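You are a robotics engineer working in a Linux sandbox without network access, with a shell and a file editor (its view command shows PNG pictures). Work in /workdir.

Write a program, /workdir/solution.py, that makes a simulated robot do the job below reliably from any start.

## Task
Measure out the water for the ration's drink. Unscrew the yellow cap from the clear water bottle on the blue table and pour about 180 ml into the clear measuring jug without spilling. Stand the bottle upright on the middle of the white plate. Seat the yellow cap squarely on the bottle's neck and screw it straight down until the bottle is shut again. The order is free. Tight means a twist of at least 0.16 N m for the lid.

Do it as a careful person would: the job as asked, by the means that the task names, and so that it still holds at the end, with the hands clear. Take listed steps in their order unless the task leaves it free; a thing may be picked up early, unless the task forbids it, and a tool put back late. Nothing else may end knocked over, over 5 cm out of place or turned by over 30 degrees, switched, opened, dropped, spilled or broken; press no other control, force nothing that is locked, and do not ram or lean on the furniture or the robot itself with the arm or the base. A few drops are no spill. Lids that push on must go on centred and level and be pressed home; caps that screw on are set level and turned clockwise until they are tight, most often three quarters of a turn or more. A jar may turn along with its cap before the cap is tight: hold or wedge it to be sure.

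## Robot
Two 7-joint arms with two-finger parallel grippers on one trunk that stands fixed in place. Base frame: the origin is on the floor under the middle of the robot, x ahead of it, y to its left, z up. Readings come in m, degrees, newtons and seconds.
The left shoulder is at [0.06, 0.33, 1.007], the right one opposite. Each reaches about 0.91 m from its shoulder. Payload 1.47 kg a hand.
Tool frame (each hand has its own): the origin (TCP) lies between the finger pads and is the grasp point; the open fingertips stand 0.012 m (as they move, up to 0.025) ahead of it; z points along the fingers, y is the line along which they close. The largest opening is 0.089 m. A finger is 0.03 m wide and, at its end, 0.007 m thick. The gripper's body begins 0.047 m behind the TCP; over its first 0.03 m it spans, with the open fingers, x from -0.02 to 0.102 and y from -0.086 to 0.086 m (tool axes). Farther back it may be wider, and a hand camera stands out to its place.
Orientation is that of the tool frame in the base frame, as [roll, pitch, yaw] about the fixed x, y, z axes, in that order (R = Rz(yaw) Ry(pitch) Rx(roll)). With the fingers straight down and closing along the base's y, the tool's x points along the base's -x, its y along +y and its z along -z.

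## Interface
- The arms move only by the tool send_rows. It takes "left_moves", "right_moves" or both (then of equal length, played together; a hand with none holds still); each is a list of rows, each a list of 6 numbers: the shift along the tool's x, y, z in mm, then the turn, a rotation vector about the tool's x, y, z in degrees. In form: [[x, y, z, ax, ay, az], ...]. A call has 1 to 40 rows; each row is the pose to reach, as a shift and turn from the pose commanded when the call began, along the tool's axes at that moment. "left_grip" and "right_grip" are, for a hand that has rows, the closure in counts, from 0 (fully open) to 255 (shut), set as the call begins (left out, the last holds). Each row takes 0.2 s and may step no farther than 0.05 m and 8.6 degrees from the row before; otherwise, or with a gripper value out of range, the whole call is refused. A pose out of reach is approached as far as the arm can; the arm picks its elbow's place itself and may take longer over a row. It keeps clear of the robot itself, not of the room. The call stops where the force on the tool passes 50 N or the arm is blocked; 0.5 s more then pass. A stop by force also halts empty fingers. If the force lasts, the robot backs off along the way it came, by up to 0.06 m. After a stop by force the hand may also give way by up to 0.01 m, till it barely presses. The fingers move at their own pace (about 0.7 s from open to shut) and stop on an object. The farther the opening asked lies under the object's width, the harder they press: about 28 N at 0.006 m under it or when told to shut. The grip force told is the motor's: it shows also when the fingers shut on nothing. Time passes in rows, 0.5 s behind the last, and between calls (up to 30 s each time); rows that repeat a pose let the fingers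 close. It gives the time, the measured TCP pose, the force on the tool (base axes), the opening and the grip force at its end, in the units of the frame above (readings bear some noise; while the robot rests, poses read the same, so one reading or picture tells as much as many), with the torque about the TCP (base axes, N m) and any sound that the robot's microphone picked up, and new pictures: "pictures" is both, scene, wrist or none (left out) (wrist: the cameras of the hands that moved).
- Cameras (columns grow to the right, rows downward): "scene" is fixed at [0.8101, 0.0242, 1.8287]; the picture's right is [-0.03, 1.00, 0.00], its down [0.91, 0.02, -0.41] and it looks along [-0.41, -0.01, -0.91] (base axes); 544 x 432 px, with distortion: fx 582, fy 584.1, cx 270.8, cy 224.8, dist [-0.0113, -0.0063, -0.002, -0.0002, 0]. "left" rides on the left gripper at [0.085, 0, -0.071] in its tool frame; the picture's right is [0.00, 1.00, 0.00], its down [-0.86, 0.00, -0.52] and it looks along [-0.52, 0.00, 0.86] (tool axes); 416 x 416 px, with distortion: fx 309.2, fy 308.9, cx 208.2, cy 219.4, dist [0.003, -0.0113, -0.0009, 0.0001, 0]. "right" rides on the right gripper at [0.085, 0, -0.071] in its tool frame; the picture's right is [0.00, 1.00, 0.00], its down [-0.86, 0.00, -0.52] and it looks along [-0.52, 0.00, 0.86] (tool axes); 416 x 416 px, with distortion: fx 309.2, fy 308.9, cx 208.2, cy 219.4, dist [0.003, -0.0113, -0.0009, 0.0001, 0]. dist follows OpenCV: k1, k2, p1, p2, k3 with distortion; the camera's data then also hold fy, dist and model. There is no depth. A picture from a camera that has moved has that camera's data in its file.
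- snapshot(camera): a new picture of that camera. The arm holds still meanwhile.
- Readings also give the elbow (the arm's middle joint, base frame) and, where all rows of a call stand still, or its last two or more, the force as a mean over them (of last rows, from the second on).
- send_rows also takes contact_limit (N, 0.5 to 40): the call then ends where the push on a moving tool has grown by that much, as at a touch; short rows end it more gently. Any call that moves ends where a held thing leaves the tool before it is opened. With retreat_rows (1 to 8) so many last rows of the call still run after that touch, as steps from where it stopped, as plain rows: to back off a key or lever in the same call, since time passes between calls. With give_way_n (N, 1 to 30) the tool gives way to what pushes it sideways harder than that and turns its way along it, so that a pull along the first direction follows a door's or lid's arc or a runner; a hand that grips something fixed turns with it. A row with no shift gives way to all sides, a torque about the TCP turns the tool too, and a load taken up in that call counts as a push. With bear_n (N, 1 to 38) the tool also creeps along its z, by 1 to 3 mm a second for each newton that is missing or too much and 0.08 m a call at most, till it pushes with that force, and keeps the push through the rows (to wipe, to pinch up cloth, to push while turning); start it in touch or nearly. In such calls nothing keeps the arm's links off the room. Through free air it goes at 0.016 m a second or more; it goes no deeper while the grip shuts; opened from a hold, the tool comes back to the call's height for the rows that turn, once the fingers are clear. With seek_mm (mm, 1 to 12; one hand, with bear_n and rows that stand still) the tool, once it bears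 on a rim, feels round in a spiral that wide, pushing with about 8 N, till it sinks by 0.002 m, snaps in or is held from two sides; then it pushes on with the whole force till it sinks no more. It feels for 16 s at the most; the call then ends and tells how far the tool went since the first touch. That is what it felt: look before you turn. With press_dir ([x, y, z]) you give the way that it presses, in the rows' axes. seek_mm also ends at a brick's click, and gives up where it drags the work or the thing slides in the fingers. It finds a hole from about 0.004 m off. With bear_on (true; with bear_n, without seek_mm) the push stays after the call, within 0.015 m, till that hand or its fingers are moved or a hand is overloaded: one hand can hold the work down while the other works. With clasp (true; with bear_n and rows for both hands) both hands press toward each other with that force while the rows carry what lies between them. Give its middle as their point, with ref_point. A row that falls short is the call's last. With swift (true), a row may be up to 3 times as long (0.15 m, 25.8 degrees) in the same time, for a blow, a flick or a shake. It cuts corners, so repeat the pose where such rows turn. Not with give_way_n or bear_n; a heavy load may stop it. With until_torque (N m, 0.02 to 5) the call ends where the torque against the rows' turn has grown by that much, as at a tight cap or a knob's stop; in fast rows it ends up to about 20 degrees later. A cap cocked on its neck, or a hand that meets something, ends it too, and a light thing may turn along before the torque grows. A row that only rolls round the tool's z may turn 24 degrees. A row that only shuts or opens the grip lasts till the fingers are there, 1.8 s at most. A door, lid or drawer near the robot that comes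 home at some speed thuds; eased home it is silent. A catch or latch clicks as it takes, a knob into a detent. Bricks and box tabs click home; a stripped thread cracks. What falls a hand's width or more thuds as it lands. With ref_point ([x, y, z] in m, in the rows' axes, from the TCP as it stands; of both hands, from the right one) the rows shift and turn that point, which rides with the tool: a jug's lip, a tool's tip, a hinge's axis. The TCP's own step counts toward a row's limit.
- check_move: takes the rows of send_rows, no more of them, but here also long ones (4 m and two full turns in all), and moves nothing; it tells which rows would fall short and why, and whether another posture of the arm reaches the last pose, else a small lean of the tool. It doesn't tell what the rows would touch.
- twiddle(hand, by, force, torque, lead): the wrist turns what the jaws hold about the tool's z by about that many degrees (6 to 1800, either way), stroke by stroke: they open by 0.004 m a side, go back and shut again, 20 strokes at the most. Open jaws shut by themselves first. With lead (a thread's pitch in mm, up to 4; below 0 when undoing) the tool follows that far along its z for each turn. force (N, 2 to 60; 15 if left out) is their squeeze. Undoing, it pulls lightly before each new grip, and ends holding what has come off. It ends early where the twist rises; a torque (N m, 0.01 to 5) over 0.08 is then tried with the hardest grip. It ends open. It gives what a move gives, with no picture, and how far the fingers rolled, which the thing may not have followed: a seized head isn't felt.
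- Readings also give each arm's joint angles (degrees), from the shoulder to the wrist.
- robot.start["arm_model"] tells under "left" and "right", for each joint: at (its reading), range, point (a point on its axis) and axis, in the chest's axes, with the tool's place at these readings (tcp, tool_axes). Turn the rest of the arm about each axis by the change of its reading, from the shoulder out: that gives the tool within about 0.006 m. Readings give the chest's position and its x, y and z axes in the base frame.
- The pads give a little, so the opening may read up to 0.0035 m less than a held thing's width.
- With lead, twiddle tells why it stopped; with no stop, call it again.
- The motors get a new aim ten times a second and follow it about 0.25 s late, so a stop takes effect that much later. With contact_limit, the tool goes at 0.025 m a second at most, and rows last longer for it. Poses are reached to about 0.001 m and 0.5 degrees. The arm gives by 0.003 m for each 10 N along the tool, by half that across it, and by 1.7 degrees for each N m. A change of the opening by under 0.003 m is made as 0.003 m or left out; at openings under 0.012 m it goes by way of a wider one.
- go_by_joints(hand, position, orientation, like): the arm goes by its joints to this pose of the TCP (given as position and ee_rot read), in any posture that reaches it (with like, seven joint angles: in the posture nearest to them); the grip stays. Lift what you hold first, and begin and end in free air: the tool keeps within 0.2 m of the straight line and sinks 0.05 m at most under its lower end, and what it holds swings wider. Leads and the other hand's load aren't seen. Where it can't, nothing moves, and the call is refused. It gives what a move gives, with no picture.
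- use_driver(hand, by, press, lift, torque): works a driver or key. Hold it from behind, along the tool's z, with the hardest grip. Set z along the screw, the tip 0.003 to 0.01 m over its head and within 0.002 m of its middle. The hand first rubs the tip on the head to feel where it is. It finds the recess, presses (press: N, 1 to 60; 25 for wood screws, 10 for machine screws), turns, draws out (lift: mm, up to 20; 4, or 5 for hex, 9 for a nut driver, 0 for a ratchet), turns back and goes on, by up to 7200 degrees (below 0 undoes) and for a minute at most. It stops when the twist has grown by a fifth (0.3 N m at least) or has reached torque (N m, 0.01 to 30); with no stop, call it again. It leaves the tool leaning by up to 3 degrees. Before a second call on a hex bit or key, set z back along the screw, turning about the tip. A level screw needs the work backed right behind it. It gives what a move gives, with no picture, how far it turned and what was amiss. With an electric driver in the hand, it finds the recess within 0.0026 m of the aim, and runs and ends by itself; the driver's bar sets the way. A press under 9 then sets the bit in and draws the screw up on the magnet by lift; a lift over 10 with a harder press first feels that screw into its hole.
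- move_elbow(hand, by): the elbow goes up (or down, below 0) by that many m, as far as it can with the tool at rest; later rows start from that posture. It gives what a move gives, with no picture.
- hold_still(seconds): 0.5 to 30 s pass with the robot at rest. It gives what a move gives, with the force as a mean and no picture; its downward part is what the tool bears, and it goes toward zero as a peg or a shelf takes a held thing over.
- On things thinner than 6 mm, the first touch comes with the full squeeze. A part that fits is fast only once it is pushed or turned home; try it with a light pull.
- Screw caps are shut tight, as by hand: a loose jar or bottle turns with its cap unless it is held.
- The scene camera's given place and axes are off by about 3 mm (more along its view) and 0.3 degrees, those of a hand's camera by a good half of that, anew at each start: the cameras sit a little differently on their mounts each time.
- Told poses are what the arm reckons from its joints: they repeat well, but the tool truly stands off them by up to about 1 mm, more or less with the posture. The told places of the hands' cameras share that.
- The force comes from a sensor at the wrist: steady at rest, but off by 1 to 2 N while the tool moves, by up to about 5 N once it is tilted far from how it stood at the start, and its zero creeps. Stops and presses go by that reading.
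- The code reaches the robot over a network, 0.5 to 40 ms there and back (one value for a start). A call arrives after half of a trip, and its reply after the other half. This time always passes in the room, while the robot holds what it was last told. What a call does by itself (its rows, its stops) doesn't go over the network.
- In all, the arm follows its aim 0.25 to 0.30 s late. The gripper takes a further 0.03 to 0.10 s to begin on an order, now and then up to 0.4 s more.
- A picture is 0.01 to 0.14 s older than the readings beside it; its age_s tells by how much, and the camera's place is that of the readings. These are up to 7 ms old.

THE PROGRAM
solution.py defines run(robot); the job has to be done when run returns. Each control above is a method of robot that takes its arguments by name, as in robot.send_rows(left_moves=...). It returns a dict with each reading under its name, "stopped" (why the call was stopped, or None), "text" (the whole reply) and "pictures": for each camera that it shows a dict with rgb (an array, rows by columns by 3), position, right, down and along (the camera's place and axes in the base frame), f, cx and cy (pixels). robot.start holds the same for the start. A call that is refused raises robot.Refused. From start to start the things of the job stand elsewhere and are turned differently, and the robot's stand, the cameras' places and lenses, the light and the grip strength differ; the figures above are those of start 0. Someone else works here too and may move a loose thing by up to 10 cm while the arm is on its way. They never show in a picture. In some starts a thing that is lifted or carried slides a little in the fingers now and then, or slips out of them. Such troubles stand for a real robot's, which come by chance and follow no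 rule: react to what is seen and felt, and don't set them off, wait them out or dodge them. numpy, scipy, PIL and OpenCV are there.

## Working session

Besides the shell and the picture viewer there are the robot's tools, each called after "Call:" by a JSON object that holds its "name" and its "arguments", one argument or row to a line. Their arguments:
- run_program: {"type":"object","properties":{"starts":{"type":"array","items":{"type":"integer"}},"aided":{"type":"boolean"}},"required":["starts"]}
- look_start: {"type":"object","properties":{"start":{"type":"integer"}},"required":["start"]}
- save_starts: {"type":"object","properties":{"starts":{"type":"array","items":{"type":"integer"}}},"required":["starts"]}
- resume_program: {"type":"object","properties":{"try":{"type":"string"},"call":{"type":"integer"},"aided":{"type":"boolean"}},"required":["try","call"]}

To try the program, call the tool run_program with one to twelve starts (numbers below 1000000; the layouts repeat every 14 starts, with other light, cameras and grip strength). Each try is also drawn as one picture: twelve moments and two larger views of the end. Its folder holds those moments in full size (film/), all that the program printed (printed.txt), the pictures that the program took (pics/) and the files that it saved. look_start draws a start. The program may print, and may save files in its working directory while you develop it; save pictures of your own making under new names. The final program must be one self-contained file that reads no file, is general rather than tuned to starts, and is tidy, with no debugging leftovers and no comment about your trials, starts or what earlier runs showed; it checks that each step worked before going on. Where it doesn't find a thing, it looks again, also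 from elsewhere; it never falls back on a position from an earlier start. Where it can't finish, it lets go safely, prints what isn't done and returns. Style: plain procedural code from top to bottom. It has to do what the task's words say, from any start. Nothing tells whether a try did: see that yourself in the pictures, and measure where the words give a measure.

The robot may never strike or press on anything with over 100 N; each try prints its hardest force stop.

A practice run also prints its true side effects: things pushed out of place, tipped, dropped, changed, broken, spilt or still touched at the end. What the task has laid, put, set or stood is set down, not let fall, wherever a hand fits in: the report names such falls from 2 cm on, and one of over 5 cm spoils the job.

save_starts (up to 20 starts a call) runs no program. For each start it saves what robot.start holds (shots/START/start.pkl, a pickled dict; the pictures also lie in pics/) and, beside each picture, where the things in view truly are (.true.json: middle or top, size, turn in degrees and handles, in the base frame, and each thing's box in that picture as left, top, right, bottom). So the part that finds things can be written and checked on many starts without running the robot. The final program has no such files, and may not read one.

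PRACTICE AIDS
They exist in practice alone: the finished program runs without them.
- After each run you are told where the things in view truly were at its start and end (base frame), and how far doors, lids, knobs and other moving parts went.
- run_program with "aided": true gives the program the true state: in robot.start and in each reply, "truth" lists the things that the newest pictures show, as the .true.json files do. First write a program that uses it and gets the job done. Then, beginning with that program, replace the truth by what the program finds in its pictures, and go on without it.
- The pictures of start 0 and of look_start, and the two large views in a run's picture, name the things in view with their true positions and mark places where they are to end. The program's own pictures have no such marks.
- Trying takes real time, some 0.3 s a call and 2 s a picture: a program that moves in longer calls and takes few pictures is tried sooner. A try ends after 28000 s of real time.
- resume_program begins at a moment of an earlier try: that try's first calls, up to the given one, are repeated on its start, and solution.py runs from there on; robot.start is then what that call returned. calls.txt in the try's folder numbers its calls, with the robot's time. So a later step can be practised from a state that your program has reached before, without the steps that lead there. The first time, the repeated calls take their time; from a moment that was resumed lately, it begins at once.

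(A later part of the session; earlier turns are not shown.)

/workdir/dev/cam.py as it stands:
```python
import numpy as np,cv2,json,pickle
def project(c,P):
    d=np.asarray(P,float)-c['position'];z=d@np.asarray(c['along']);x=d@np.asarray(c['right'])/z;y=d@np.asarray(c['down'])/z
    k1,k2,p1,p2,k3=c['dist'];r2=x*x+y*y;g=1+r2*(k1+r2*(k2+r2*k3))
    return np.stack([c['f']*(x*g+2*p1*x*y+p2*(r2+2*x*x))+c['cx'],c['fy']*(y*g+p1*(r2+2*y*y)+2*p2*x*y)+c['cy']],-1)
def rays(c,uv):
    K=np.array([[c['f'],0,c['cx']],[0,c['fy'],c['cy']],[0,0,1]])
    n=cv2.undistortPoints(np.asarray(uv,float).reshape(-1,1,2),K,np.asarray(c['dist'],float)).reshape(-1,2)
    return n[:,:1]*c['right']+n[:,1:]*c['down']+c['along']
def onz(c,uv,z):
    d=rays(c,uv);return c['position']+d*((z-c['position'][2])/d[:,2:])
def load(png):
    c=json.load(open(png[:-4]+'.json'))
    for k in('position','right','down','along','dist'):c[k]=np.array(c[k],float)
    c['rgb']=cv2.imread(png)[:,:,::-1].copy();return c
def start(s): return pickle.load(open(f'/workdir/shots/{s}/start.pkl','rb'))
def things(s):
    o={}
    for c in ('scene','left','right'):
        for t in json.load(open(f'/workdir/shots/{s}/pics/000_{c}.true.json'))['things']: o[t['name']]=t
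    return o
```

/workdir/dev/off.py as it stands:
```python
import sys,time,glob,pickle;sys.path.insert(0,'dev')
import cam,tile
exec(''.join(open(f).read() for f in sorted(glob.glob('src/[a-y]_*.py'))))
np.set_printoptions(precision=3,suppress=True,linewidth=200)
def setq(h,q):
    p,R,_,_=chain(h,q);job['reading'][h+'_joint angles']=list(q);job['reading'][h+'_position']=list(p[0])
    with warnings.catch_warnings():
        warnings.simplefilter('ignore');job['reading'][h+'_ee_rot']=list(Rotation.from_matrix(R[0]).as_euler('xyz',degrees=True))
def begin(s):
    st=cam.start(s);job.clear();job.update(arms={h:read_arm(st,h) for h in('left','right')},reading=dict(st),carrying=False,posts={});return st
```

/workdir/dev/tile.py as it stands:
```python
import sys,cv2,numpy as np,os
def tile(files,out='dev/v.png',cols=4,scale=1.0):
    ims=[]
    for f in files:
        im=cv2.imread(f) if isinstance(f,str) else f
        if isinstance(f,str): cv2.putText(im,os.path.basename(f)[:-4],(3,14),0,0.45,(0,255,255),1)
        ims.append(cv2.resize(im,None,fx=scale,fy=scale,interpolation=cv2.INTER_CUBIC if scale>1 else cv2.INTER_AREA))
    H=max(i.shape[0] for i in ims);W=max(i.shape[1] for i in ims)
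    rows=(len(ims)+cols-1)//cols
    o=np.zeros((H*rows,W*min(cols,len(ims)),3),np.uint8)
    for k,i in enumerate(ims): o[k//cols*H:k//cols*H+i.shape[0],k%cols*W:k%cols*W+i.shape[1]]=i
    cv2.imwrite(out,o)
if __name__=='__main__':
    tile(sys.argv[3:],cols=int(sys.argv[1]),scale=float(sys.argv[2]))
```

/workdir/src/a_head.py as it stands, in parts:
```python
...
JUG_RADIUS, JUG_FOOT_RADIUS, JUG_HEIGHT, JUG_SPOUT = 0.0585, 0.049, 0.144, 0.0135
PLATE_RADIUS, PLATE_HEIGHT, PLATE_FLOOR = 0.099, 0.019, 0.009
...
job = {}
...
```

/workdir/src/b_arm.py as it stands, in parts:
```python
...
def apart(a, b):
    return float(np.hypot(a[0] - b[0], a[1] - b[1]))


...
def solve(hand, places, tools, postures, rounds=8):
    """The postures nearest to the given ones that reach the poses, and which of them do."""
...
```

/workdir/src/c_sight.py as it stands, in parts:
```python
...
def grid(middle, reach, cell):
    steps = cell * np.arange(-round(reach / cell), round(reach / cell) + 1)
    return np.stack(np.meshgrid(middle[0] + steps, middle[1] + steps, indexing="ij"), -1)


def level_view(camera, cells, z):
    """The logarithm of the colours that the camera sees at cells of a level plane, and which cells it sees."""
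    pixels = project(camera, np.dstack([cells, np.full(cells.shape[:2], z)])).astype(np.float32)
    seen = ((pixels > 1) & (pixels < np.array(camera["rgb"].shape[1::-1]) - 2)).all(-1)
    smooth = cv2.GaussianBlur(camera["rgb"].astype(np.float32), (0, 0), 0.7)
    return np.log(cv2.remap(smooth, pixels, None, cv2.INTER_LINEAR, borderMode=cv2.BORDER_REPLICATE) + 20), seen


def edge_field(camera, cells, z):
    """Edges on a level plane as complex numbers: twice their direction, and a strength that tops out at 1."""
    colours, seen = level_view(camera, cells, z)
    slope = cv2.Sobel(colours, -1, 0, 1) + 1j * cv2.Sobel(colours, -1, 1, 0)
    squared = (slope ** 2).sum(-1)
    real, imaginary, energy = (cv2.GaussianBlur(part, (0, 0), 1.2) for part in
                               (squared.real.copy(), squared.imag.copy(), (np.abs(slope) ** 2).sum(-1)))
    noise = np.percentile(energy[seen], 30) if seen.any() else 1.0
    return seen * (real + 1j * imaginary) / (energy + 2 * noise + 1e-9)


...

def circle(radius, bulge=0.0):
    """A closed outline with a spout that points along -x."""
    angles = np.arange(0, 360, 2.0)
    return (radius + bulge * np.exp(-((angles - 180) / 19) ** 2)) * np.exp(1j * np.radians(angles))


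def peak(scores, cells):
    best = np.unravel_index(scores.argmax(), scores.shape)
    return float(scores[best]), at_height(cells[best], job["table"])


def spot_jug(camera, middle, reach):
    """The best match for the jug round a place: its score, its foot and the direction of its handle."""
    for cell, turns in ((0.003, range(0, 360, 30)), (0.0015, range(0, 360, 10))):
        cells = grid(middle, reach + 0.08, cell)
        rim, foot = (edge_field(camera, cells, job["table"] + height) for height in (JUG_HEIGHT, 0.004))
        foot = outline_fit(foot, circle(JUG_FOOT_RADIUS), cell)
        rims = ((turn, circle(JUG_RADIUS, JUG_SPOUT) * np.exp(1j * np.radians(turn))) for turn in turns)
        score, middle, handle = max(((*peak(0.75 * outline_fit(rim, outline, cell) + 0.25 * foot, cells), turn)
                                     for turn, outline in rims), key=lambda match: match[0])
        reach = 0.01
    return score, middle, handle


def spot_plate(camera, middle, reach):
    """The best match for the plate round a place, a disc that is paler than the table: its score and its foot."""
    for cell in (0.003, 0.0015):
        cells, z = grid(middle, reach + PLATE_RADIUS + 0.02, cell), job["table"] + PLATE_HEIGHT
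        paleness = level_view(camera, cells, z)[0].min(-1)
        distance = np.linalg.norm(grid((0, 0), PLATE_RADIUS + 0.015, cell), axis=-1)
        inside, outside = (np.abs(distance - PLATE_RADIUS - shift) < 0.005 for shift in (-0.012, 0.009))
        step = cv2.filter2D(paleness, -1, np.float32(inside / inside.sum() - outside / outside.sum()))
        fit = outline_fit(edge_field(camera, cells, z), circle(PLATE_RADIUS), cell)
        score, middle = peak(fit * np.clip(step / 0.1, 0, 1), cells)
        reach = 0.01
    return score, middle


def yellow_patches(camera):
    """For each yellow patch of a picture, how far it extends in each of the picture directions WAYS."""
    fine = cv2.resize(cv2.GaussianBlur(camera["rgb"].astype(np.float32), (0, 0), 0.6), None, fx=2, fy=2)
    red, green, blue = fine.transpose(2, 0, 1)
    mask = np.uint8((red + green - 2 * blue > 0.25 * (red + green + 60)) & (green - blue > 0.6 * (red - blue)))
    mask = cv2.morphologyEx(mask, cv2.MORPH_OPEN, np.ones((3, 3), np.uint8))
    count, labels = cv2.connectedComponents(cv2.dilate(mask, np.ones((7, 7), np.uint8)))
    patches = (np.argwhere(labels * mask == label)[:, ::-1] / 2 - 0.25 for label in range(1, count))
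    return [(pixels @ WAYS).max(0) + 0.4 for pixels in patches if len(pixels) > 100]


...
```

```bash
cd /workdir; cut -c1-200 runs/010_start1/log.txt; for s in 3 13; do echo == $s; grep -v -e '^watch' -e '^carry' -e '^stand_for' -e '^set_down' runs/010_start$s/log.txt | cut -c1-170; done
```

```text
survey 0 bottle err [-2.3  2.7 -1.4] jug err [-4.2  1.2 -1.4] plate err [ 2.7  4.2 -1.4] 1.00 - 1.00 0.99 0.99 0.48 0.51 0.48 0.76
watch 0-2 t 4.8 
    ~ true water bottle at [ 359. -219.  856.    0.] call 3
    ~ true lid at [ 359. -219.  960.    0.] call 3
find_jug 2 jug err [-2.7  1.2 -1.4] 0.83
find_bottle 16 bottle err [ 1.2 -1.5  2.5] 1.00 -
find_jug 18 jug err [-4.2  2.7 -1.4] 0.82
find_bottle 20 bottle err [ 2.   2.5 -1. ] 1.00 - 1.00
find_jug 23 jug err [-4.2  2.7 -1.4] 0.83
find_bottle 25 bottle err [ 2.5  3.5 -1.9] 0.98
find_bottle 27 bottle err [ 2.6  3.5 -2.3] 0.94
take_bottle 3-30 t 32.1  L [  36  -10    8   97   -5   82 -150] R [ -97   57   60  153   39   50 -151]
stand_for_work 30-30 t 32.1 
    ~ true water bottle inhand [20.  0. -2.  0.] call 34
    ~ true lid at [ 362. -218.  960.    0.] call 34
centre_over_neck 30 bottle err [-0.   0.5 -2.3] 0.92 0.83
   call 39 send_rows left t 48.2 STOP stopped in row 12 (left hand): touch  [0.3622, -0.2175, 0.9907] [-0.3, 0.0, 0.8] [0.02, -0.03, 0.0] 0.0 None
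feel_cap_top 36-41 t 50.5 0.9657
   call 44 twiddle left t 83.9 STOP it has come off its thread and is still held  [0.3602, -0.2178, 0.9836] [0.0, 0.2, 0.0] [-0.01, -0.03, -0.01] 0.0313 -321.0
unscrew 30-46 t 86.5  L [ 72  37 -21  49  13  96 166] R [ -97   57   60  153   39   50 -151]
weigh_bottle 46-52 t 93.4 268.0938
watch 52-56 t 97.8 
    ~ true water bottle inhand [20. -1.  1.  0.] call 57
    ~ true lid inhand [ 0. -0. 16.  0.] call 57
find_jug 56 jug err [ 0.3  4.2 -0.8] 0.85
carry 57-58 t 104.3  L [ 33  10 -14  72  16  96  97] R [ -90   29  114  154  102   52 -153]
find_jug 58 jug err [ 1.8  2.7 -0.8] 0.84
bring_to_jug 52-59 t 104.3 86.8298
find_jug 60 jug err [ 1.8  2.7 -0.8] 0.73
   tilt 78.31124702684336 [167.2 168.2 167.2] 0
   tilt 81.31124702684336 [171.3 171.3 171.3] 0
   tilt 84.31124702684336 [175.3 174.3 176.4] 0
   tilt 87.31124702684336 [167.2 160.  156.  151.9 150.9 146.8 148.8] 23
   tilt 90.31124702684336 [138.6 128.4 118.2 108.1 103.   98.9  93.8  89.7  86.6  87.7] 87
   tilt 93.31124702684336 [63.2 51.  42.8 37.7 33.6 29.6 25.5 26.5 26.5] 133
   tilt 96.31124702684336 [29.6 20.4 12.2  9.2] 158
   tilt 99.31124702684336 [-23.4 -29.6 -36.7] 175
pour 59-112 t 162.2 
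carry 112-113 t 168.3  L [ 33  10 -14  72  15  96  97] R [ -98   46   64  155   49   58 -154]
   call 114 send_rows right t 173.3 STOP stopped in row 22 (right hand): touch  [0.3616, -0.2163, 0.8371] [0.0, -1.1, 1.2] [-0.15, 0.03, 0.01] 0.0589 None
set_down 113-114 t 173.3 
stand_for_work 112-114 t 173.3 
weigh_bottle 114-120 t 179.6 49.949
centre_over_neck 120 bottle err [-0.5  0.9 -0.8] 0.65 0.65
   call 128 send_rows left t 193.6 STOP stopped in row 18 (left hand): touch  [0.3618, -0.2149, 0.9785] [0.2, -0.5, 0.1] [-0.11, -0.05, 0.0] 0.0313 None
   call 130 twiddle left t 229.6 STOP the twist at the wrist rose to the torque asked for  [0.3616, -0.2137, 0.9755] [-0.1, 0.4, -0.5] [-0.06, -0.01, -0.01] 0.0471 263.0
   call 135 send_rows left t 237.6 STOP stopped in row 13 (left hand): touch  [0.3617, -0.2147, 0.9909] [-0.1, 0.0, 0.4] [0.03, 0.01, 0.0] 0.0 None
feel_cap_top 132-137 t 239.8 0.9659
screw_on 120-139 t 242.3 
watch 139-147 t 251.5 
    ~ true lid at [ 362. -215.  960.    0.] call 148
find_plate 147 plate err [ 1.2 -1.8 -0.8] 0.61
carry 148-149 t 258.8  L [  34   27   59   68  -29   69 -168] R [-135   40   52  135   57   71 -151]
    ~ true lid at [ 334. -628. 1005.    0.] call 150
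find_plate 149 plate err [-1.8 16.2 -0.8] 0.80
carry 150-151 t 260.3  L [  34   27   59   68  -29   69 -168] R [-136   39   52  138   56   72 -151]
    ~ true lid at [ 330. -609. 1005.    0.] call 152
find_plate 151 plate err [-0.3 14.7 -0.8] 0.72
   call 153 send_rows right t 266.6 STOP stopped in row 29 (right hand): touch  [0.3287, -0.6107, 0.8433] [-0.3, -0.6, 1.4] [-0.08, 0.15, 0.07] 0.0589 None
set_down 152-153 t 266.6 
    ~ true water bottle at [ 330. -610.  863.    0.] call 156
    ~ true lid at [ 330. -610.  966.    0.] call 156
find_bottle 155 bottle err [-0.3 -0.7  1.6] 0.83
stand_on_plate 139-156 t 271.4 
== 3
survey 0 bottle err [-5.3 -1.3  1. ] jug err [-0.4 -2.1  1. ] plate err [-6.3  4.7  1. ] 1.00 1.00 - 0.99 0.99 0.32 0.64 0.51 0.85
    ~ true water bottle at [ 729. -121.  856.    0.] call 3
find_jug 2 jug err [-0.4 -0.6  1. ] 0.88
    ~ true lid at [ 729. -121.  960.    0.] call 11
find_bottle 10 bottle err [ 0.8  0.9 -1.2] 1.00 -
find_jug 12 jug err [-0.4 -0.6  1. ] 0.88
find_bottle 14 bottle err [-2.5 -2.5 -0.5] 0.96 -
find_jug 16 jug err [-0.4 -0.6  1. ] 0.89
find_bottle 18 bottle err [ 1.4  0.8 -1.3] 1.00
find_bottle 20 bottle err [-5.6  0.   1.5] 0.50 0.98 0.98
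take_bottle 3-27 t 27.3  L [  36   22    9   60  -17   74 -150] R [  42   56  -42  109  154   86 -140]
   call 29 send_rows right t 37.4 STOP stopped in row 23 (right hand): touch  [0.5845, 0.0182, 0.8398] [-0.5, 0.9, -0.8] [-0.01, -0.02, -0.06] 0.0596 None
    ~ true water bottle inhand [17. -0.  5.  0.] call 33
    ~ true lid at [586.  22. 960.   0.] call 33
centre_over_neck 29 bottle err [ 0.4 -0.9  1. ] 0.60 0.62
   call 38 send_rows left t 54.2 STOP stopped in row 16 (left hand): touch  [0.5856, 0.0209, 0.9907] [0.2, 0.0, 0.8] [0.02, 0.05, 0.0] 0.0 None
feel_cap_top 35-40 t 56.7 0.9657
   call 43 twiddle left t 89.9 STOP it has come off its thread and is still held  [0.5843, 0.0214, 0.983] [0.4, 0.1, 0.0] [-0.02, 0.06, 0.0] 0.0316 -321.0
unscrew 29-45 t 92.7  L [ 49  34 -32  57  17  94 163] R [  57   47  -39  124  149   91 -148]
weigh_bottle 45-51 t 99.5 319.0622
    ~ true water bottle inhand [19.  0.  1. -0.] call 56
    ~ true lid inhand [-0.  0. 15. -1.] call 56
find_jug 55 jug err [-0.4  2.4 -0.8] 0.89
find_jug 57 jug err [-0.4  2.4 -0.8] 0.88
bring_to_jug 51-58 t 112.4 87.6723
find_jug 59 jug err [-0.4  2.4 -0.8] 0.68
   tilt 73.55419639823309 [221.2 218.1 217.1 214.1 214.1 215.1] 8
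   tilt 76.55419639823309 [221.2 226.3 226.3] 8
   tilt 79.55419639823309 [191.6 191.6 193.7] 8
   tilt 82.55419639823309 [225.3 224.3 223.2] 10
   tilt 85.55419639823309 [195.7 186.5 179.4 172.3 169.2 162.1 161.1 159.  157.  153.9] 62
   tilt 88.55419639823309 [136.6 123.3 116.2 107.  106.   99.9  96.8  99.9] 108
   tilt 91.55419639823309 [80.5 64.2 53.  44.9 37.7] 162
   tilt 94.55419639823309 [ 11.2  -5.1 -13.3] 192
pour 58-110 t 169.2 
   call 112 send_rows right t 181.2 STOP stopped in row 15 (right hand): touch  [0.586, 0.0215, 0.8474] [-0.7, 0.9, 0.7] [-0.08, 0.06, -0.11] 0.0588 None
weigh_bottle 112-118 t 188.4 96.84
centre_over_neck 118 bottle err [ 0.5 -0.7 -0.8] 0.65 0.69
   call 126 send_rows left t 204.7 STOP stopped in row 19 (left hand): touch  [0.5867, 0.0228, 0.9777] [0.7, 0.0, 0.5] [-0.06, 0.06, 0.01] 0.0312 None
   call 128 twiddle left t 232.5 STOP the twist at the wrist rose to the torque asked for  [0.5867, 0.0239, 0.9753] [0.4, -0.2, 0.3] [0.02, 0.06, 0.01] 0.0472 244.0
   call 133 send_rows left t 240.6 STOP stopped in row 14 (left hand): touch  [0.5869, 0.0232, 0.9907] [-0.2, 0.4, 1.1] [-0.04, 0.03, 0.02] 0.0 None
feel_cap_top 130-135 t 242.9 0.9657
screw_on 118-137 t 245.4 
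    ~ true lid at [587.  23. 960.   0.] call 148
find_plate 147 plate err [-1.8 -1.3 -0.8] 0.99
    ~ true water bottle inhand [13.  0.  0.  1.] call 150
    ~ true lid at [ 783. -323.  998.    1.] call 150
find_plate 149 plate err [-0.3  0.2 -0.8] 0.63
   call 151 send_rows right t 269.8 STOP stopped in row 24 (right hand): touch  [0.7854, -0.3209, 0.85] [0.4, 0.0, 0.4] [-0.02, -0.01, 0.04] 0.0588 None
    ~ true water bottle at [ 787. -320.  863.    0.] call 154
    ~ true lid at [ 787. -320.  966.    0.] call 154
find_bottle 153 bottle err [-2.8 -1.6  1.5] 0.98
stand_on_plate 137-154 t 274.9 
== 13
    ~ true water bottle at [ 517. -120.  856.    0.] call 3
    ~ true lid at [ 517. -120.  960.    0.] call 3
survey 0 bottle err [-0.1 -0.4  0.4] jug err [-1.1 -1.9  0.4] plate err [-0.6 -2.9  0.4] 0.96 1.00 1.00 0.99 0.99 0.58 0.53 0.52 0.57 0.96 1.00 1.00 1.00 1.00 0.99 0.99 0
find_jug 6 jug err [ 1.9 -0.4  0.4] 0.75
find_bottle 12 bottle err [ 0.7 -0.4  0. ] 1.00 -
find_jug 14 jug err [ 0.4 -0.4  0.4] 0.75
find_bottle 16 bottle err [ 0.  -1.8 -0.3] 0.98 - 0.98
find_jug 19 jug err [ 0.4 -0.4  0.4] 0.75
find_bottle 21 bottle err [ 0.3  1.5 -0.8] 1.00
find_bottle 23 bottle err [ 0.8  1.7 -1.2] 0.92
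take_bottle 7-26 t 28.5  L [  39    7   -4   77   -9   87 -130] R [  30   46  -38  123  106  112 -158]
   call 28 send_rows right t 37.1 STOP stopped in row 24 (right hand): touch  [0.4976, -0.0604, 0.8369] [-0.7, -0.2, -0.8] [-0.01, -0.06, -0.14] 0.0609 None
    ~ true water bottle inhand [20. -0. -1.  0.] call 32
    ~ true lid at [497. -61. 960.   0.] call 32
centre_over_neck 28 bottle err [0.3 0.1 0.4] 0.92 0.77
   call 37 send_rows left t 52.1 STOP stopped in row 14 (left hand): touch  [0.4977, -0.061, 0.9911] [-0.3, 0.1, 0.5] [0.04, -0.02, -0.01] 0.0 None
feel_cap_top 34-39 t 54.4 0.9661
   call 42 twiddle left t 87.8 STOP it has come off its thread and is still held  [0.4965, -0.0612, 0.9827] [-0.3, -0.1, -0.6] [0.04, -0.05, -0.02] 0.0312 -321.0
unscrew 28-44 t 90.5  L [ 60  25 -25  69  10  88 175] R [  37   41  -34  130  114  105 -159]
weigh_bottle 44-50 t 96.9 251.7839
    ~ true lid inhand [ 1.  1. 15. -1.] call 55
find_jug 54 jug err [-1.1 -0.4 -0.4] 0.78
find_jug 56 jug err [-2.6 -0.4 -0.4] 0.75
bring_to_jug 50-57 t 107.6 66.8871
find_jug 58 jug err [-1.1 -0.4 -0.4] 0.62
   tilt 79.83350322799865 [268.1 272.2 270.1] 0
   tilt 82.83350322799865 [262. 265. 264.] 0
   tilt 85.83350322799865 [271.2 273.2 270.1] 1
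   tilt 88.83350322799865 [251.8 231.4 220.2 218.1 214.1 208.  200.8 197.8 198.8] 68
   tilt 91.83350322799865 [190.6 175.3 164.1 156.  151.9 144.8 140.7 139.7 137.6 142.7] 127
   tilt 94.83350322799865 [122.3 111.1 106.  101.9  97.9] 158
   tilt 97.83350322799865 [89.7 77.5 72.4] 180
pour 57-103 t 159.1 
   call 105 send_rows right t 170.0 STOP stopped in row 22 (right hand): touch  [0.4974, -0.0613, 0.8381] [-1.2, -0.5, 0.2] [-0.04, -0.05, -0.27] 0.0609 None
weigh_bottle 105-111 t 176.7 58.104
centre_over_neck 111 bottle err [-0.2  0.  -0.4] 0.60 0.69
   call 119 send_rows left t 190.7 STOP stopped in row 19 (left hand): touch  [0.4974, -0.061, 0.9779] [-0.5, -0.4, 0.4] [0.16, -0.12, -0.03] 0.0312 None
   call 121 twiddle left t 218.5 STOP the twist at the wrist rose to the torque asked for  [0.4977, -0.0612, 0.9752] [-0.4, 0.1, -0.6] [-0.02, -0.07, -0.02] 0.0471 249.0
   call 126 send_rows left t 226.5 STOP stopped in row 13 (left hand): touch  [0.4984, -0.0608, 0.9917] [-1.0, 0.0, 0.2] [0.04, -0.11, -0.01] 0.0 None
feel_cap_top 123-128 t 229.0 0.9667
screw_on 111-130 t 231.5 
    ~ true lid at [497. -61. 960.   0.] call 141
find_plate 140 plate err [ 5.4 -1.4 -0.4] 0.93
    ~ true lid at [ 665. -234. 1004.    0.] call 143
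find_plate 142 plate err [-0.6 -1.4 -0.4] 0.79
   call 144 send_rows right t 255.6 STOP stopped in row 28 (right hand): touch  [0.6658, -0.234, 0.8442] [-1.0, -0.4, 0.7] [-0.04, 0.03, -0.04] 0.0603 None
    ~ true water bottle at [ 666. -234.  863.    0.] call 147
    ~ true lid at [ 666. -234.  966.    0.] call 147
find_bottle 146 bottle err [-0.7 -0.9  1.8] 1.00
stand_on_plate 130-147 t 260.7 
```

```bash
cd /workdir; cat > dev/pourdata.py <<'E'
import pickle,glob,numpy as np,re,warnings
from scipy.spatial.transform import Rotation
warnings.simplefilter('ignore')
def load(run):
    calls=pickle.load(open(f'{run}/calls.pkl','rb'));log=open(f'{run}/printed.txt').read()
    m=re.search(r'weighed (\S+) (\S+)',log)
    if not m:return None
    track=[];reads=[];seg=0;prev=None
    for c,k,r in calls:
        if 'right_ee_rot' not in r:continue
        R=Rotation.from_euler('xyz',r['right_ee_rot'],degrees=True).as_matrix();tilt=np.degrees(np.arccos(np.clip(R[2,0],-1,1)))
        level=abs(R[2,2])<0.1
        if prev and level and max(tilt,prev[1])>30:
            if c=='send_rows':
                n=len(k['right_moves']);seg+=1
                track+=[(r['time_s']-0.5-0.2*n+0.15,prev[1]),(r['time_s']-0.5+0.25,tilt)]
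            elif c=='hold_still':reads.append((r['time_s'],-r['right_mean force'][2]/0.00981,seg,tilt,k['seconds']))
        prev=(r['time_s'],tilt)
    return dict(run=run,before=float(m[1]),after=float(m[2]),track=np.array(track),reads=np.array(reads))
E
cat > dev/t12.py <<'E'
import sys;sys.path.insert(0,'dev')
from pourdata import *
from scipy.optimize import least_squares
np.set_printoptions(precision=2,suppress=True,linewidth=200)
D=[d for d in map(load,['runs/009_start0']+sorted(glob.glob('runs/010_*'))) if d]
print(D[0]['track'][:8]);print(D[0]['reads'][:8])
K=np.array([78,82,85,88,91,94,97,101.])
def sim(d,C,k,n,dW,dth):
    ts=np.arange(d['track'][0,0],d['track'][-1,0],0.05);cap=np.interp(np.interp(ts,*d['track'].T)+dth,[60,*K],[700,*C])
    W=d['before']+dW;out=[]
    for c in cap:
        W-=0.05*k*(max(0,W-c)/50)**n;out.append(W)
    return ts,np.array(out)
def res(p,show=False):
    C=p[:8];k,n=p[8:10];o=[0.05*np.diff(C,2)]
    for i,d in enumerate(D):
        dW,dth=p[10+2*i:12+2*i];ts,W=sim(d,C,k,n,dW,dth);r=d['reads']
        e=r[:,1]-np.interp(r[:,0]-r[:,4]/2,ts,W);same=np.diff(r[:,2])==0
        o+=[np.diff(e)[same]/2.0,[dW/2.5,dth/0.2,(W[-1]-d['after'])/2.5]]
        if show:print(d['run'],round(dW,1),round(dth,2),'end',round(W[-1]-d['after'],1),'offsets',np.array([e[r[:,2]==s].mean() for s in np.unique(r[:,2])]).round(),'\n  drift',np.array([np.diff(e[r[:,2]==s]).sum() for s in np.unique(r[:,2])]).round(1),'sd',np.diff(e)[same].std().round(2))
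    return np.concatenate(o)
f=least_squares(res,[360,310,260,200,150,100,60,30,9,2]+[0,0]*len(D));print(f.x[:10],f.cost,len(f.fun));res(f.x,True)
E
python3 dev/t12.py; grep -n snapshot runs/010_start1/calls.txt | tail -5; ls runs/010_start1/pics/*.png | tail -5; python3 dev/tile.py 4 1 $(ls runs/010_start1/pics/*left.png | tail -3) $(ls runs/010_start1/pics/*right.png | tail -1) $(ls runs/010_start3/pics/*left.png | tail -2) $(ls runs/010_start13/pics/*left.png | tail -2)
```

```text
[[ 98.55   0.  ]
 [102.65  79.1 ]
 [106.25  79.1 ]
 [106.55  82.  ]
 [110.05  82.  ]
 [110.35  85.3 ]
 [113.75  85.2 ]
 [114.05  88.4 ]]
[[104.   202.85   1.    79.1    0.5 ]
 [105.   201.83   1.    79.1    0.5 ]
 [106.1  201.83   1.    79.1    0.5 ]
 [107.8  186.54   2.    82.     0.5 ]
 [108.8  186.54   2.    82.     0.5 ]
 [109.8  186.54   2.    82.     0.5 ]
 [111.6  200.82   3.    85.2    0.5 ]
 [112.6  199.8    3.    85.2    0.5 ]]
[429.37 357.12 284.87 212.34 146.06  90.33  56.82  33.45  16.16   0.78] 80.06163194276871 148
runs/009_start0 0.9 -0.0 end -1.8 offsets [-58. -73. -60. -59. -47. -26.  -9. -40.] 
  drift [-1.   0.  -1.  -5.2  3.8 -3.2 -2.2 -2.5] sd 1.54
runs/010_start1 -0.4 -0.15 end -1.0 offsets [-100.  -96.  -92.  -89.  -72.  -80.  -64.  -85.] 
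  drift [ 0.   0.   1.   2.4 -1.1  0.7 -1.6 -2.8] sd 1.69
runs/010_start13 1.6 0.11 end -0.5 offsets [17. 10. 18. 13. 14.  9. 14.] 
  drift [ 2.   2.  -1.  -8.8 -9.4  1.  -3.9] sd 3.01
runs/010_start3 -0.3 0.03 end 1.5 offsets [-102.  -94. -126.  -95. -106. -109. -107. -115.] 
  drift [-6.1  5.1  2.  -2.  -5.1  2.6 -5.1 -2.6] sd 2.23
126:126 188.1 s snapshot
148:148 251.5 s snapshot
150:150 258.8 s snapshot
152:152 260.3 s snapshot
156:156 271.4 s snapshot
runs/010_start1/pics/148_left.png
runs/010_start1/pics/173_left.png
runs/010_start1/pics/176_left.png
runs/010_start1/pics/178_left.png
runs/010_start1/pics/182_right.png
```

View /workdir/dev/v.png

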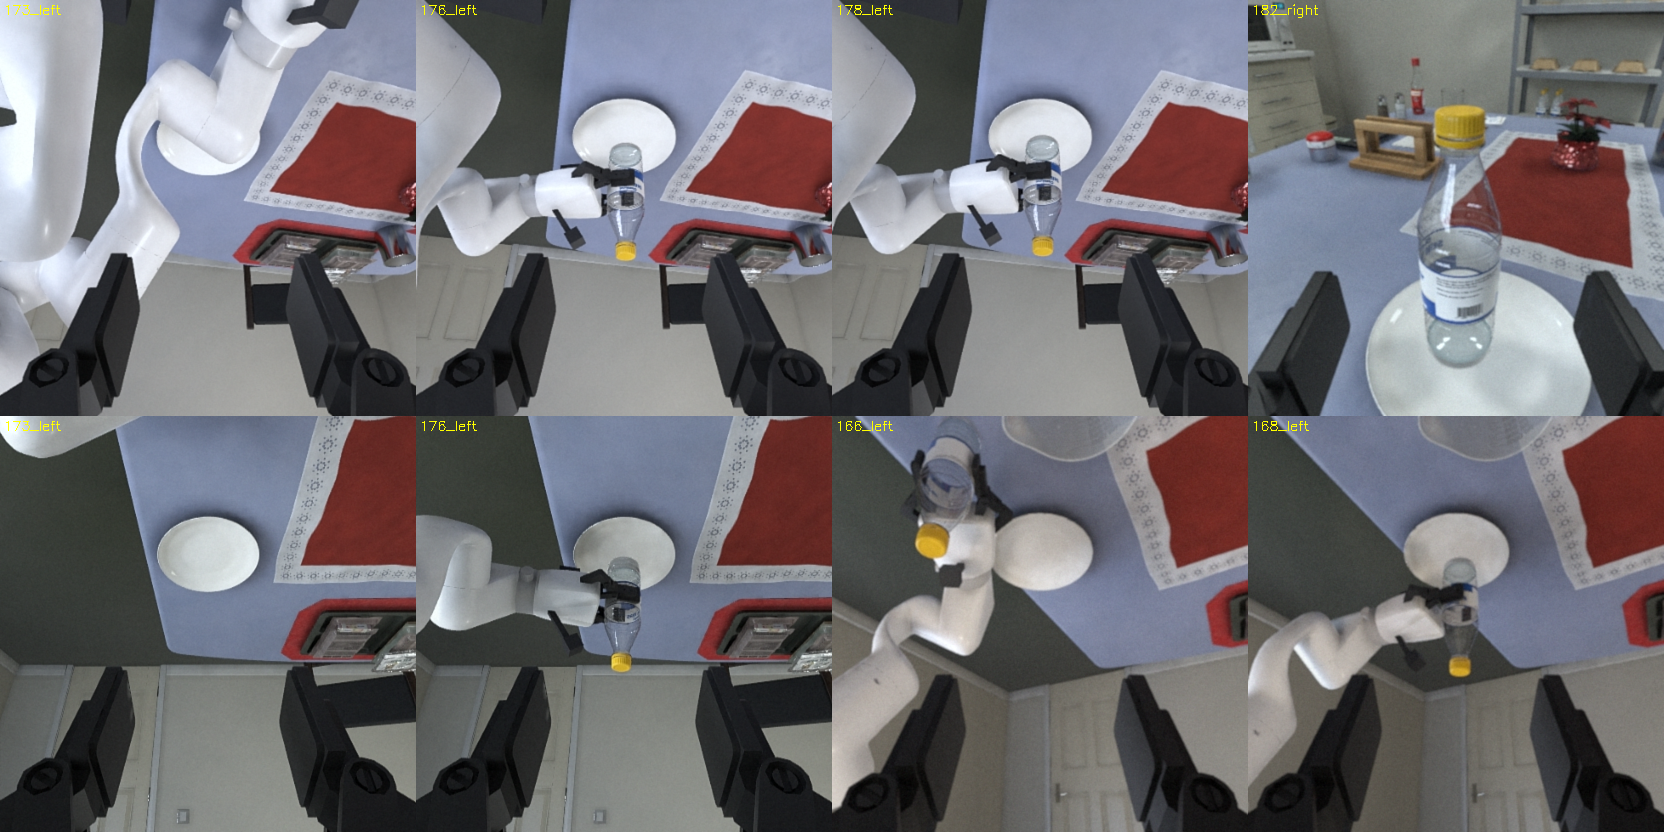

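```bash
cd /workdir; cat > dev/t12.py <<'E'
import sys;sys.path.insert(0,'dev')
from pourdata import *
from scipy.optimize import least_squares
import matplotlib
np.set_printoptions(precision=2,suppress=True,linewidth=200)
E
python3 dev/t12.py; cat > dev/t12.py <<'E'
import sys;sys.path.insert(0,'dev')
from pourdata import *
from scipy.optimize import least_squares
np.set_printoptions(precision=2,suppress=True,linewidth=200)
D=[d for d in map(load,['runs/009_start0']+sorted(glob.glob('runs/01[0-9]_*'))) if d]
K=np.array([82,85,88,91,94,97,101.])
def sim(d,C,k,n,dW,dth):
    ts=np.arange(d['track'][0,0],d['track'][-1,0],0.1);cap=np.interp(np.interp(ts,*d['track'].T)+dth,[60,*K],[700,*C])
    W=d['before']+dW;out=[]
    for c in cap:
        h=W-0.05*k*(max(0,W-c)/50)**n
        W-=0.1*k*(max(0,h-c)/50)**n;out.append(W)
    return ts+0.05,np.array(out)
def res(p,n,show=False):
    C=p[:7];k=p[7];o=[0.05*np.diff(C,2)]
    for i,d in enumerate(D):
        dW,dth=p[8+2*i:10+2*i];ts,W=sim(d,C,k,n,dW,dth);r=d['reads']
        e=r[:,1]-np.interp(r[:,0]-r[:,4]/2,ts,W);same=np.diff(r[:,2])==0
        for s in np.unique(r[:,2]):
            ee=e[r[:,2]==s];t=r[r[:,2]==s,0];t=t-t[0]
            cov=1.3**2*np.eye(len(t))+1.3**2*np.minimum.outer(t,t)+1e4
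            o.append(np.linalg.solve(np.linalg.cholesky(cov),ee-ee.mean()))
        o+=[[dW/2.5,dth/0.2,(W[-1]-d['after'])/2.5]]
        if show:print(d['run'],round(dW,1),round(dth,2),'end',round(W[-1]-d['after'],1),'offsets',np.array([e[r[:,2]==s].mean() for s in np.unique(r[:,2])]).round(),'\n  drift',np.array([np.diff(e[r[:,2]==s]).sum() for s in np.unique(r[:,2])]).round(1),'sd',np.diff(e)[same].std().round(2))
    return np.concatenate(o)
for n in(1,1.25,1.5,2):
    f=least_squares(res,[310,260,200,140,90,50,20,10]+[0,0]*len(D),args=(n,),diff_step=None,x_scale=[10]*7+[1]+[2,0.2]*len(D));print(n,f.x[:8],f.cost,len(f.fun))
    if n in(1.5,):res(f.x,n,True)
E
python3 dev/t12.py
```

```text
1 [356.46 282.78 209.28 141.59  84.35  50.62  29.17  15.19] 72.68857334630208 178
1.25 [355.58 280.32 205.01 136.64  78.63  44.91  24.31  13.91] 76.68294037640074 178
1.5 [356.85 278.31 200.23 131.22  72.89  38.87  19.04  11.99] 80.71311171740558 178
runs/009_start0 1.6 0.01 end -2.5 offsets [-58. -74. -60. -61. -46. -23.  -7. -40.] 
  drift [-1.   0.  -1.  -4.1  5.7 -2.8 -3.2 -3. ] sd 1.72
runs/010_start1 -0.1 -0.18 end -1.2 offsets [-100.  -97.  -93.  -93.  -72.  -79.  -62.  -85.] 
  drift [ 0.   0.   1.   2.3 -0.2  2.2 -3.  -3.4] sd 1.79
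runs/010_start13 2.4 0.11 end -1.2 offsets [16.  9. 18. 12. 15. 12. 14.] 
  drift [ 2.   2.  -0.8 -9.  -6.7 -0.6 -4.7] sd 3.15
runs/010_start3 0.8 0.03 end 0.1 offsets [-103.  -95. -128.  -96. -111. -112. -106. -113.] 
  drift [-6.1  5.1  2.  -2.  -5.   2.8 -7.2 -3.1] sd 2.22
2 [349.54 268.95 188.81 119.05  60.4   26.35   7.25   7.69] 87.0853856395503 178Traceback (most recent call last):
  File "/workdir/dev/t12.py", line 4, in <module>
    import matplotlib
ModuleNotFoundError: No module named 'matplotlib'
```

```bash
cd /workdir; cat > dev/t13.py <<'E'
import numpy as np
z=np.linspace(0.002,0.213,800);r=np.interp(z,[0,0.008,0.13,0.16,0.19,0.213],[0.026,0.0312,0.0312,0.024,0.012,0.011])
for th in (30,45,60,70,75,79,82,85,88,91,94,97,101,105,110,115):
    a=np.radians(th);d=np.clip(((0.213-z)*np.cos(a)/np.sin(a)-0.011)/r,-1,1)
    print(th,round(float((r*r*(np.pi-np.arccos(d)+d*np.sqrt(1-d*d))).sum()*(z[1]-z[0])*1e6)+14),end='; ')
E
python3 dev/t13.py
python3 - <<'E'
s=open('/workdir/src/c_sight.py').read()
a=s.index('def edge_field(');b=s.index('def circle(')
s=s[:a]+'''def slopes(values):
    return cv2.Sobel(values, -1, 0, 1) + 1j * cv2.Sobel(values, -1, 1, 0)


def edge_field(camera, cells, z):
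    """Edges of either sign on a level plane, as complex numbers: twice their direction, and a strength up to 1."""
    colours, seen = level_view(camera, cells, z)
    squares = slopes(colours) ** 2
    real, imaginary, energy = (cv2.GaussianBlur(part(squares).sum(-1), (0, 0), 1.2) for part in (np.real, np.imag, np.abs))
    noise = np.percentile(energy[seen], 30) if seen.any() else 1.0
    return seen * (real + 1j * imaginary) / (energy + 2 * noise + 1e-9)


def outline_fit(field, outline, cell, power):
    """For each cell, how well a field follows a power of the inward normals of an outline round it: 1 at best."""
    half = int(np.abs(outline).max() / cell) + 2
    inward = 1j * (np.roll(outline, -1) - np.roll(outline, 1))
    kernel = np.zeros((2 * half + 1, 2 * half + 1), complex)
    spots = np.round([outline.real / cell, outline.imag / cell]).astype(int) + half
    np.add.at(kernel, tuple(spots), (inward / np.abs(inward)) ** power / len(outline))
    return sum(cv2.filter2D(part(field).astype(np.float32), -1, part(kernel).astype(np.float32),
                            borderType=cv2.BORDER_CONSTANT) for part in (np.real, np.imag))


'''+s[b:]
s=s.replace('circle(JUG_FOOT_RADIUS), cell)','circle(JUG_FOOT_RADIUS), cell, 2)').replace('outline_fit(rim, outline, cell)','outline_fit(rim, outline, cell, 2)')
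a=s.index('def spot_plate(');b=s.index('def yellow_patches(')
s=s[:a]+'''def spot_plate(camera, middle, reach):
    """The best match for the plate round a place, a disc that is paler than the table: its score and its foot."""
    cell = 0.002
    cells = grid(middle, reach + PLATE_RADIUS + 0.02, cell)
    colours, seen = level_view(camera, cells, job["table"] + PLATE_HEIGHT)
    paler = slopes(cv2.GaussianBlur(colours[..., 0], (0, 0), 1.0))
    return peak(outline_fit(seen * paler / (np.abs(paler) + 0.15), circle(PLATE_RADIUS), cell, 1), cells)


'''+s[b:]
open('/workdir/src/c_sight.py','w').write(s)
E
cat > dev/t14.py <<'E'
exec(open('dev/off.py').read())
np.set_printoptions(precision=1);job['table']=0.75
for s in range(20):
    st=cam.start(s);pl=np.array(cam.things(s)['side plate']['centre']);o=f'{s:2d}'
    for n in('scene','left','right'):
        sc,p=spot_plate(st['pictures'][n],(0.55,0),0.7);o+=f'| {n[0]} {sc:.2f} {apart(p,pl)*1000:4.0f} '
    print(o,end='\n' if s%2 else '   ||   ')
for s,fs in((1,(173,176,178)),(3,(173,176)),(13,(166,168))):
    pl=np.array(cam.things(s)['side plate']['centre'])
    for f in fs:
        sc,p=spot_plate(cam.load(f'runs/010_start{s}/pics/{f}_left.png'),pl,0.12);print(s,f,round(sc,2),(p-pl)[:2]*1000)
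E
python3 dev/t14.py
```

```text
30 514; 45 513; 60 506; 70 477; 75 442; 79 389; 82 328; 85 260; 88 191; 91 125; 94 69; 97 33; 101 17; 105 14; 110 14; 115 14;  0| s 0.78    4 | l 0.67    2 | r 0.88    2    ||    1| s 0.88    6 | l 0.44  700 | r 0.91    5 
 2| s 0.85    3 | l 0.36  660 | r 0.87    1    ||    3| s 0.89    7 | l 0.34  333 | r 0.89    3 
 4| s 0.87    5 | l 0.38  646 | r 0.86    1    ||    5| s 0.89    7 | l 0.38  702 | r 0.88    4 
 6| s 0.88    8 | l 0.49  736 | r 0.63    3    ||    7| s 0.87    3 | l 0.67    6 | r 0.88    3 
 8| s 0.82    6 | l 0.34  669 | r 0.87    4    ||    9| s 0.91    4 | l 0.61    4 | r 0.89    4 
10| s 0.89   14 | l 0.43  743 | r 0.74    5    ||   11| s 0.89    5 | l 0.41  599 | r 0.88    2 
12| s 0.89    8 | l 0.39  655 | r 0.87    4    ||   13| s 0.87    3 | l 0.62    2 | r 0.84    1 
14| s 0.90    5 | l 0.57    3 | r 0.87    4    ||   15| s 0.72   30 | l 0.42  719 | r 0.59    2 
16| s 0.85    7 | l 0.34  458 | r 0.87    1    ||   17| s 0.89    7 | l 0.32  299 | r 0.88    3 
18| s 0.86   11 | l 0.38  651 | r 0.88    1    ||   19| s 0.87    9 | l 0.44  698 | r 0.86    7 
1 173 0.59 [2. 6.]
1 176 0.79 [ 0. 10.]
1 178 0.59 [0. 8.]
3 173 0.89 [-2.  0.]
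3 176 0.65 [-2.  2.]
13 166 0.69 [ 0. -2.]
13 168 0.75 [-2.  2.]
```

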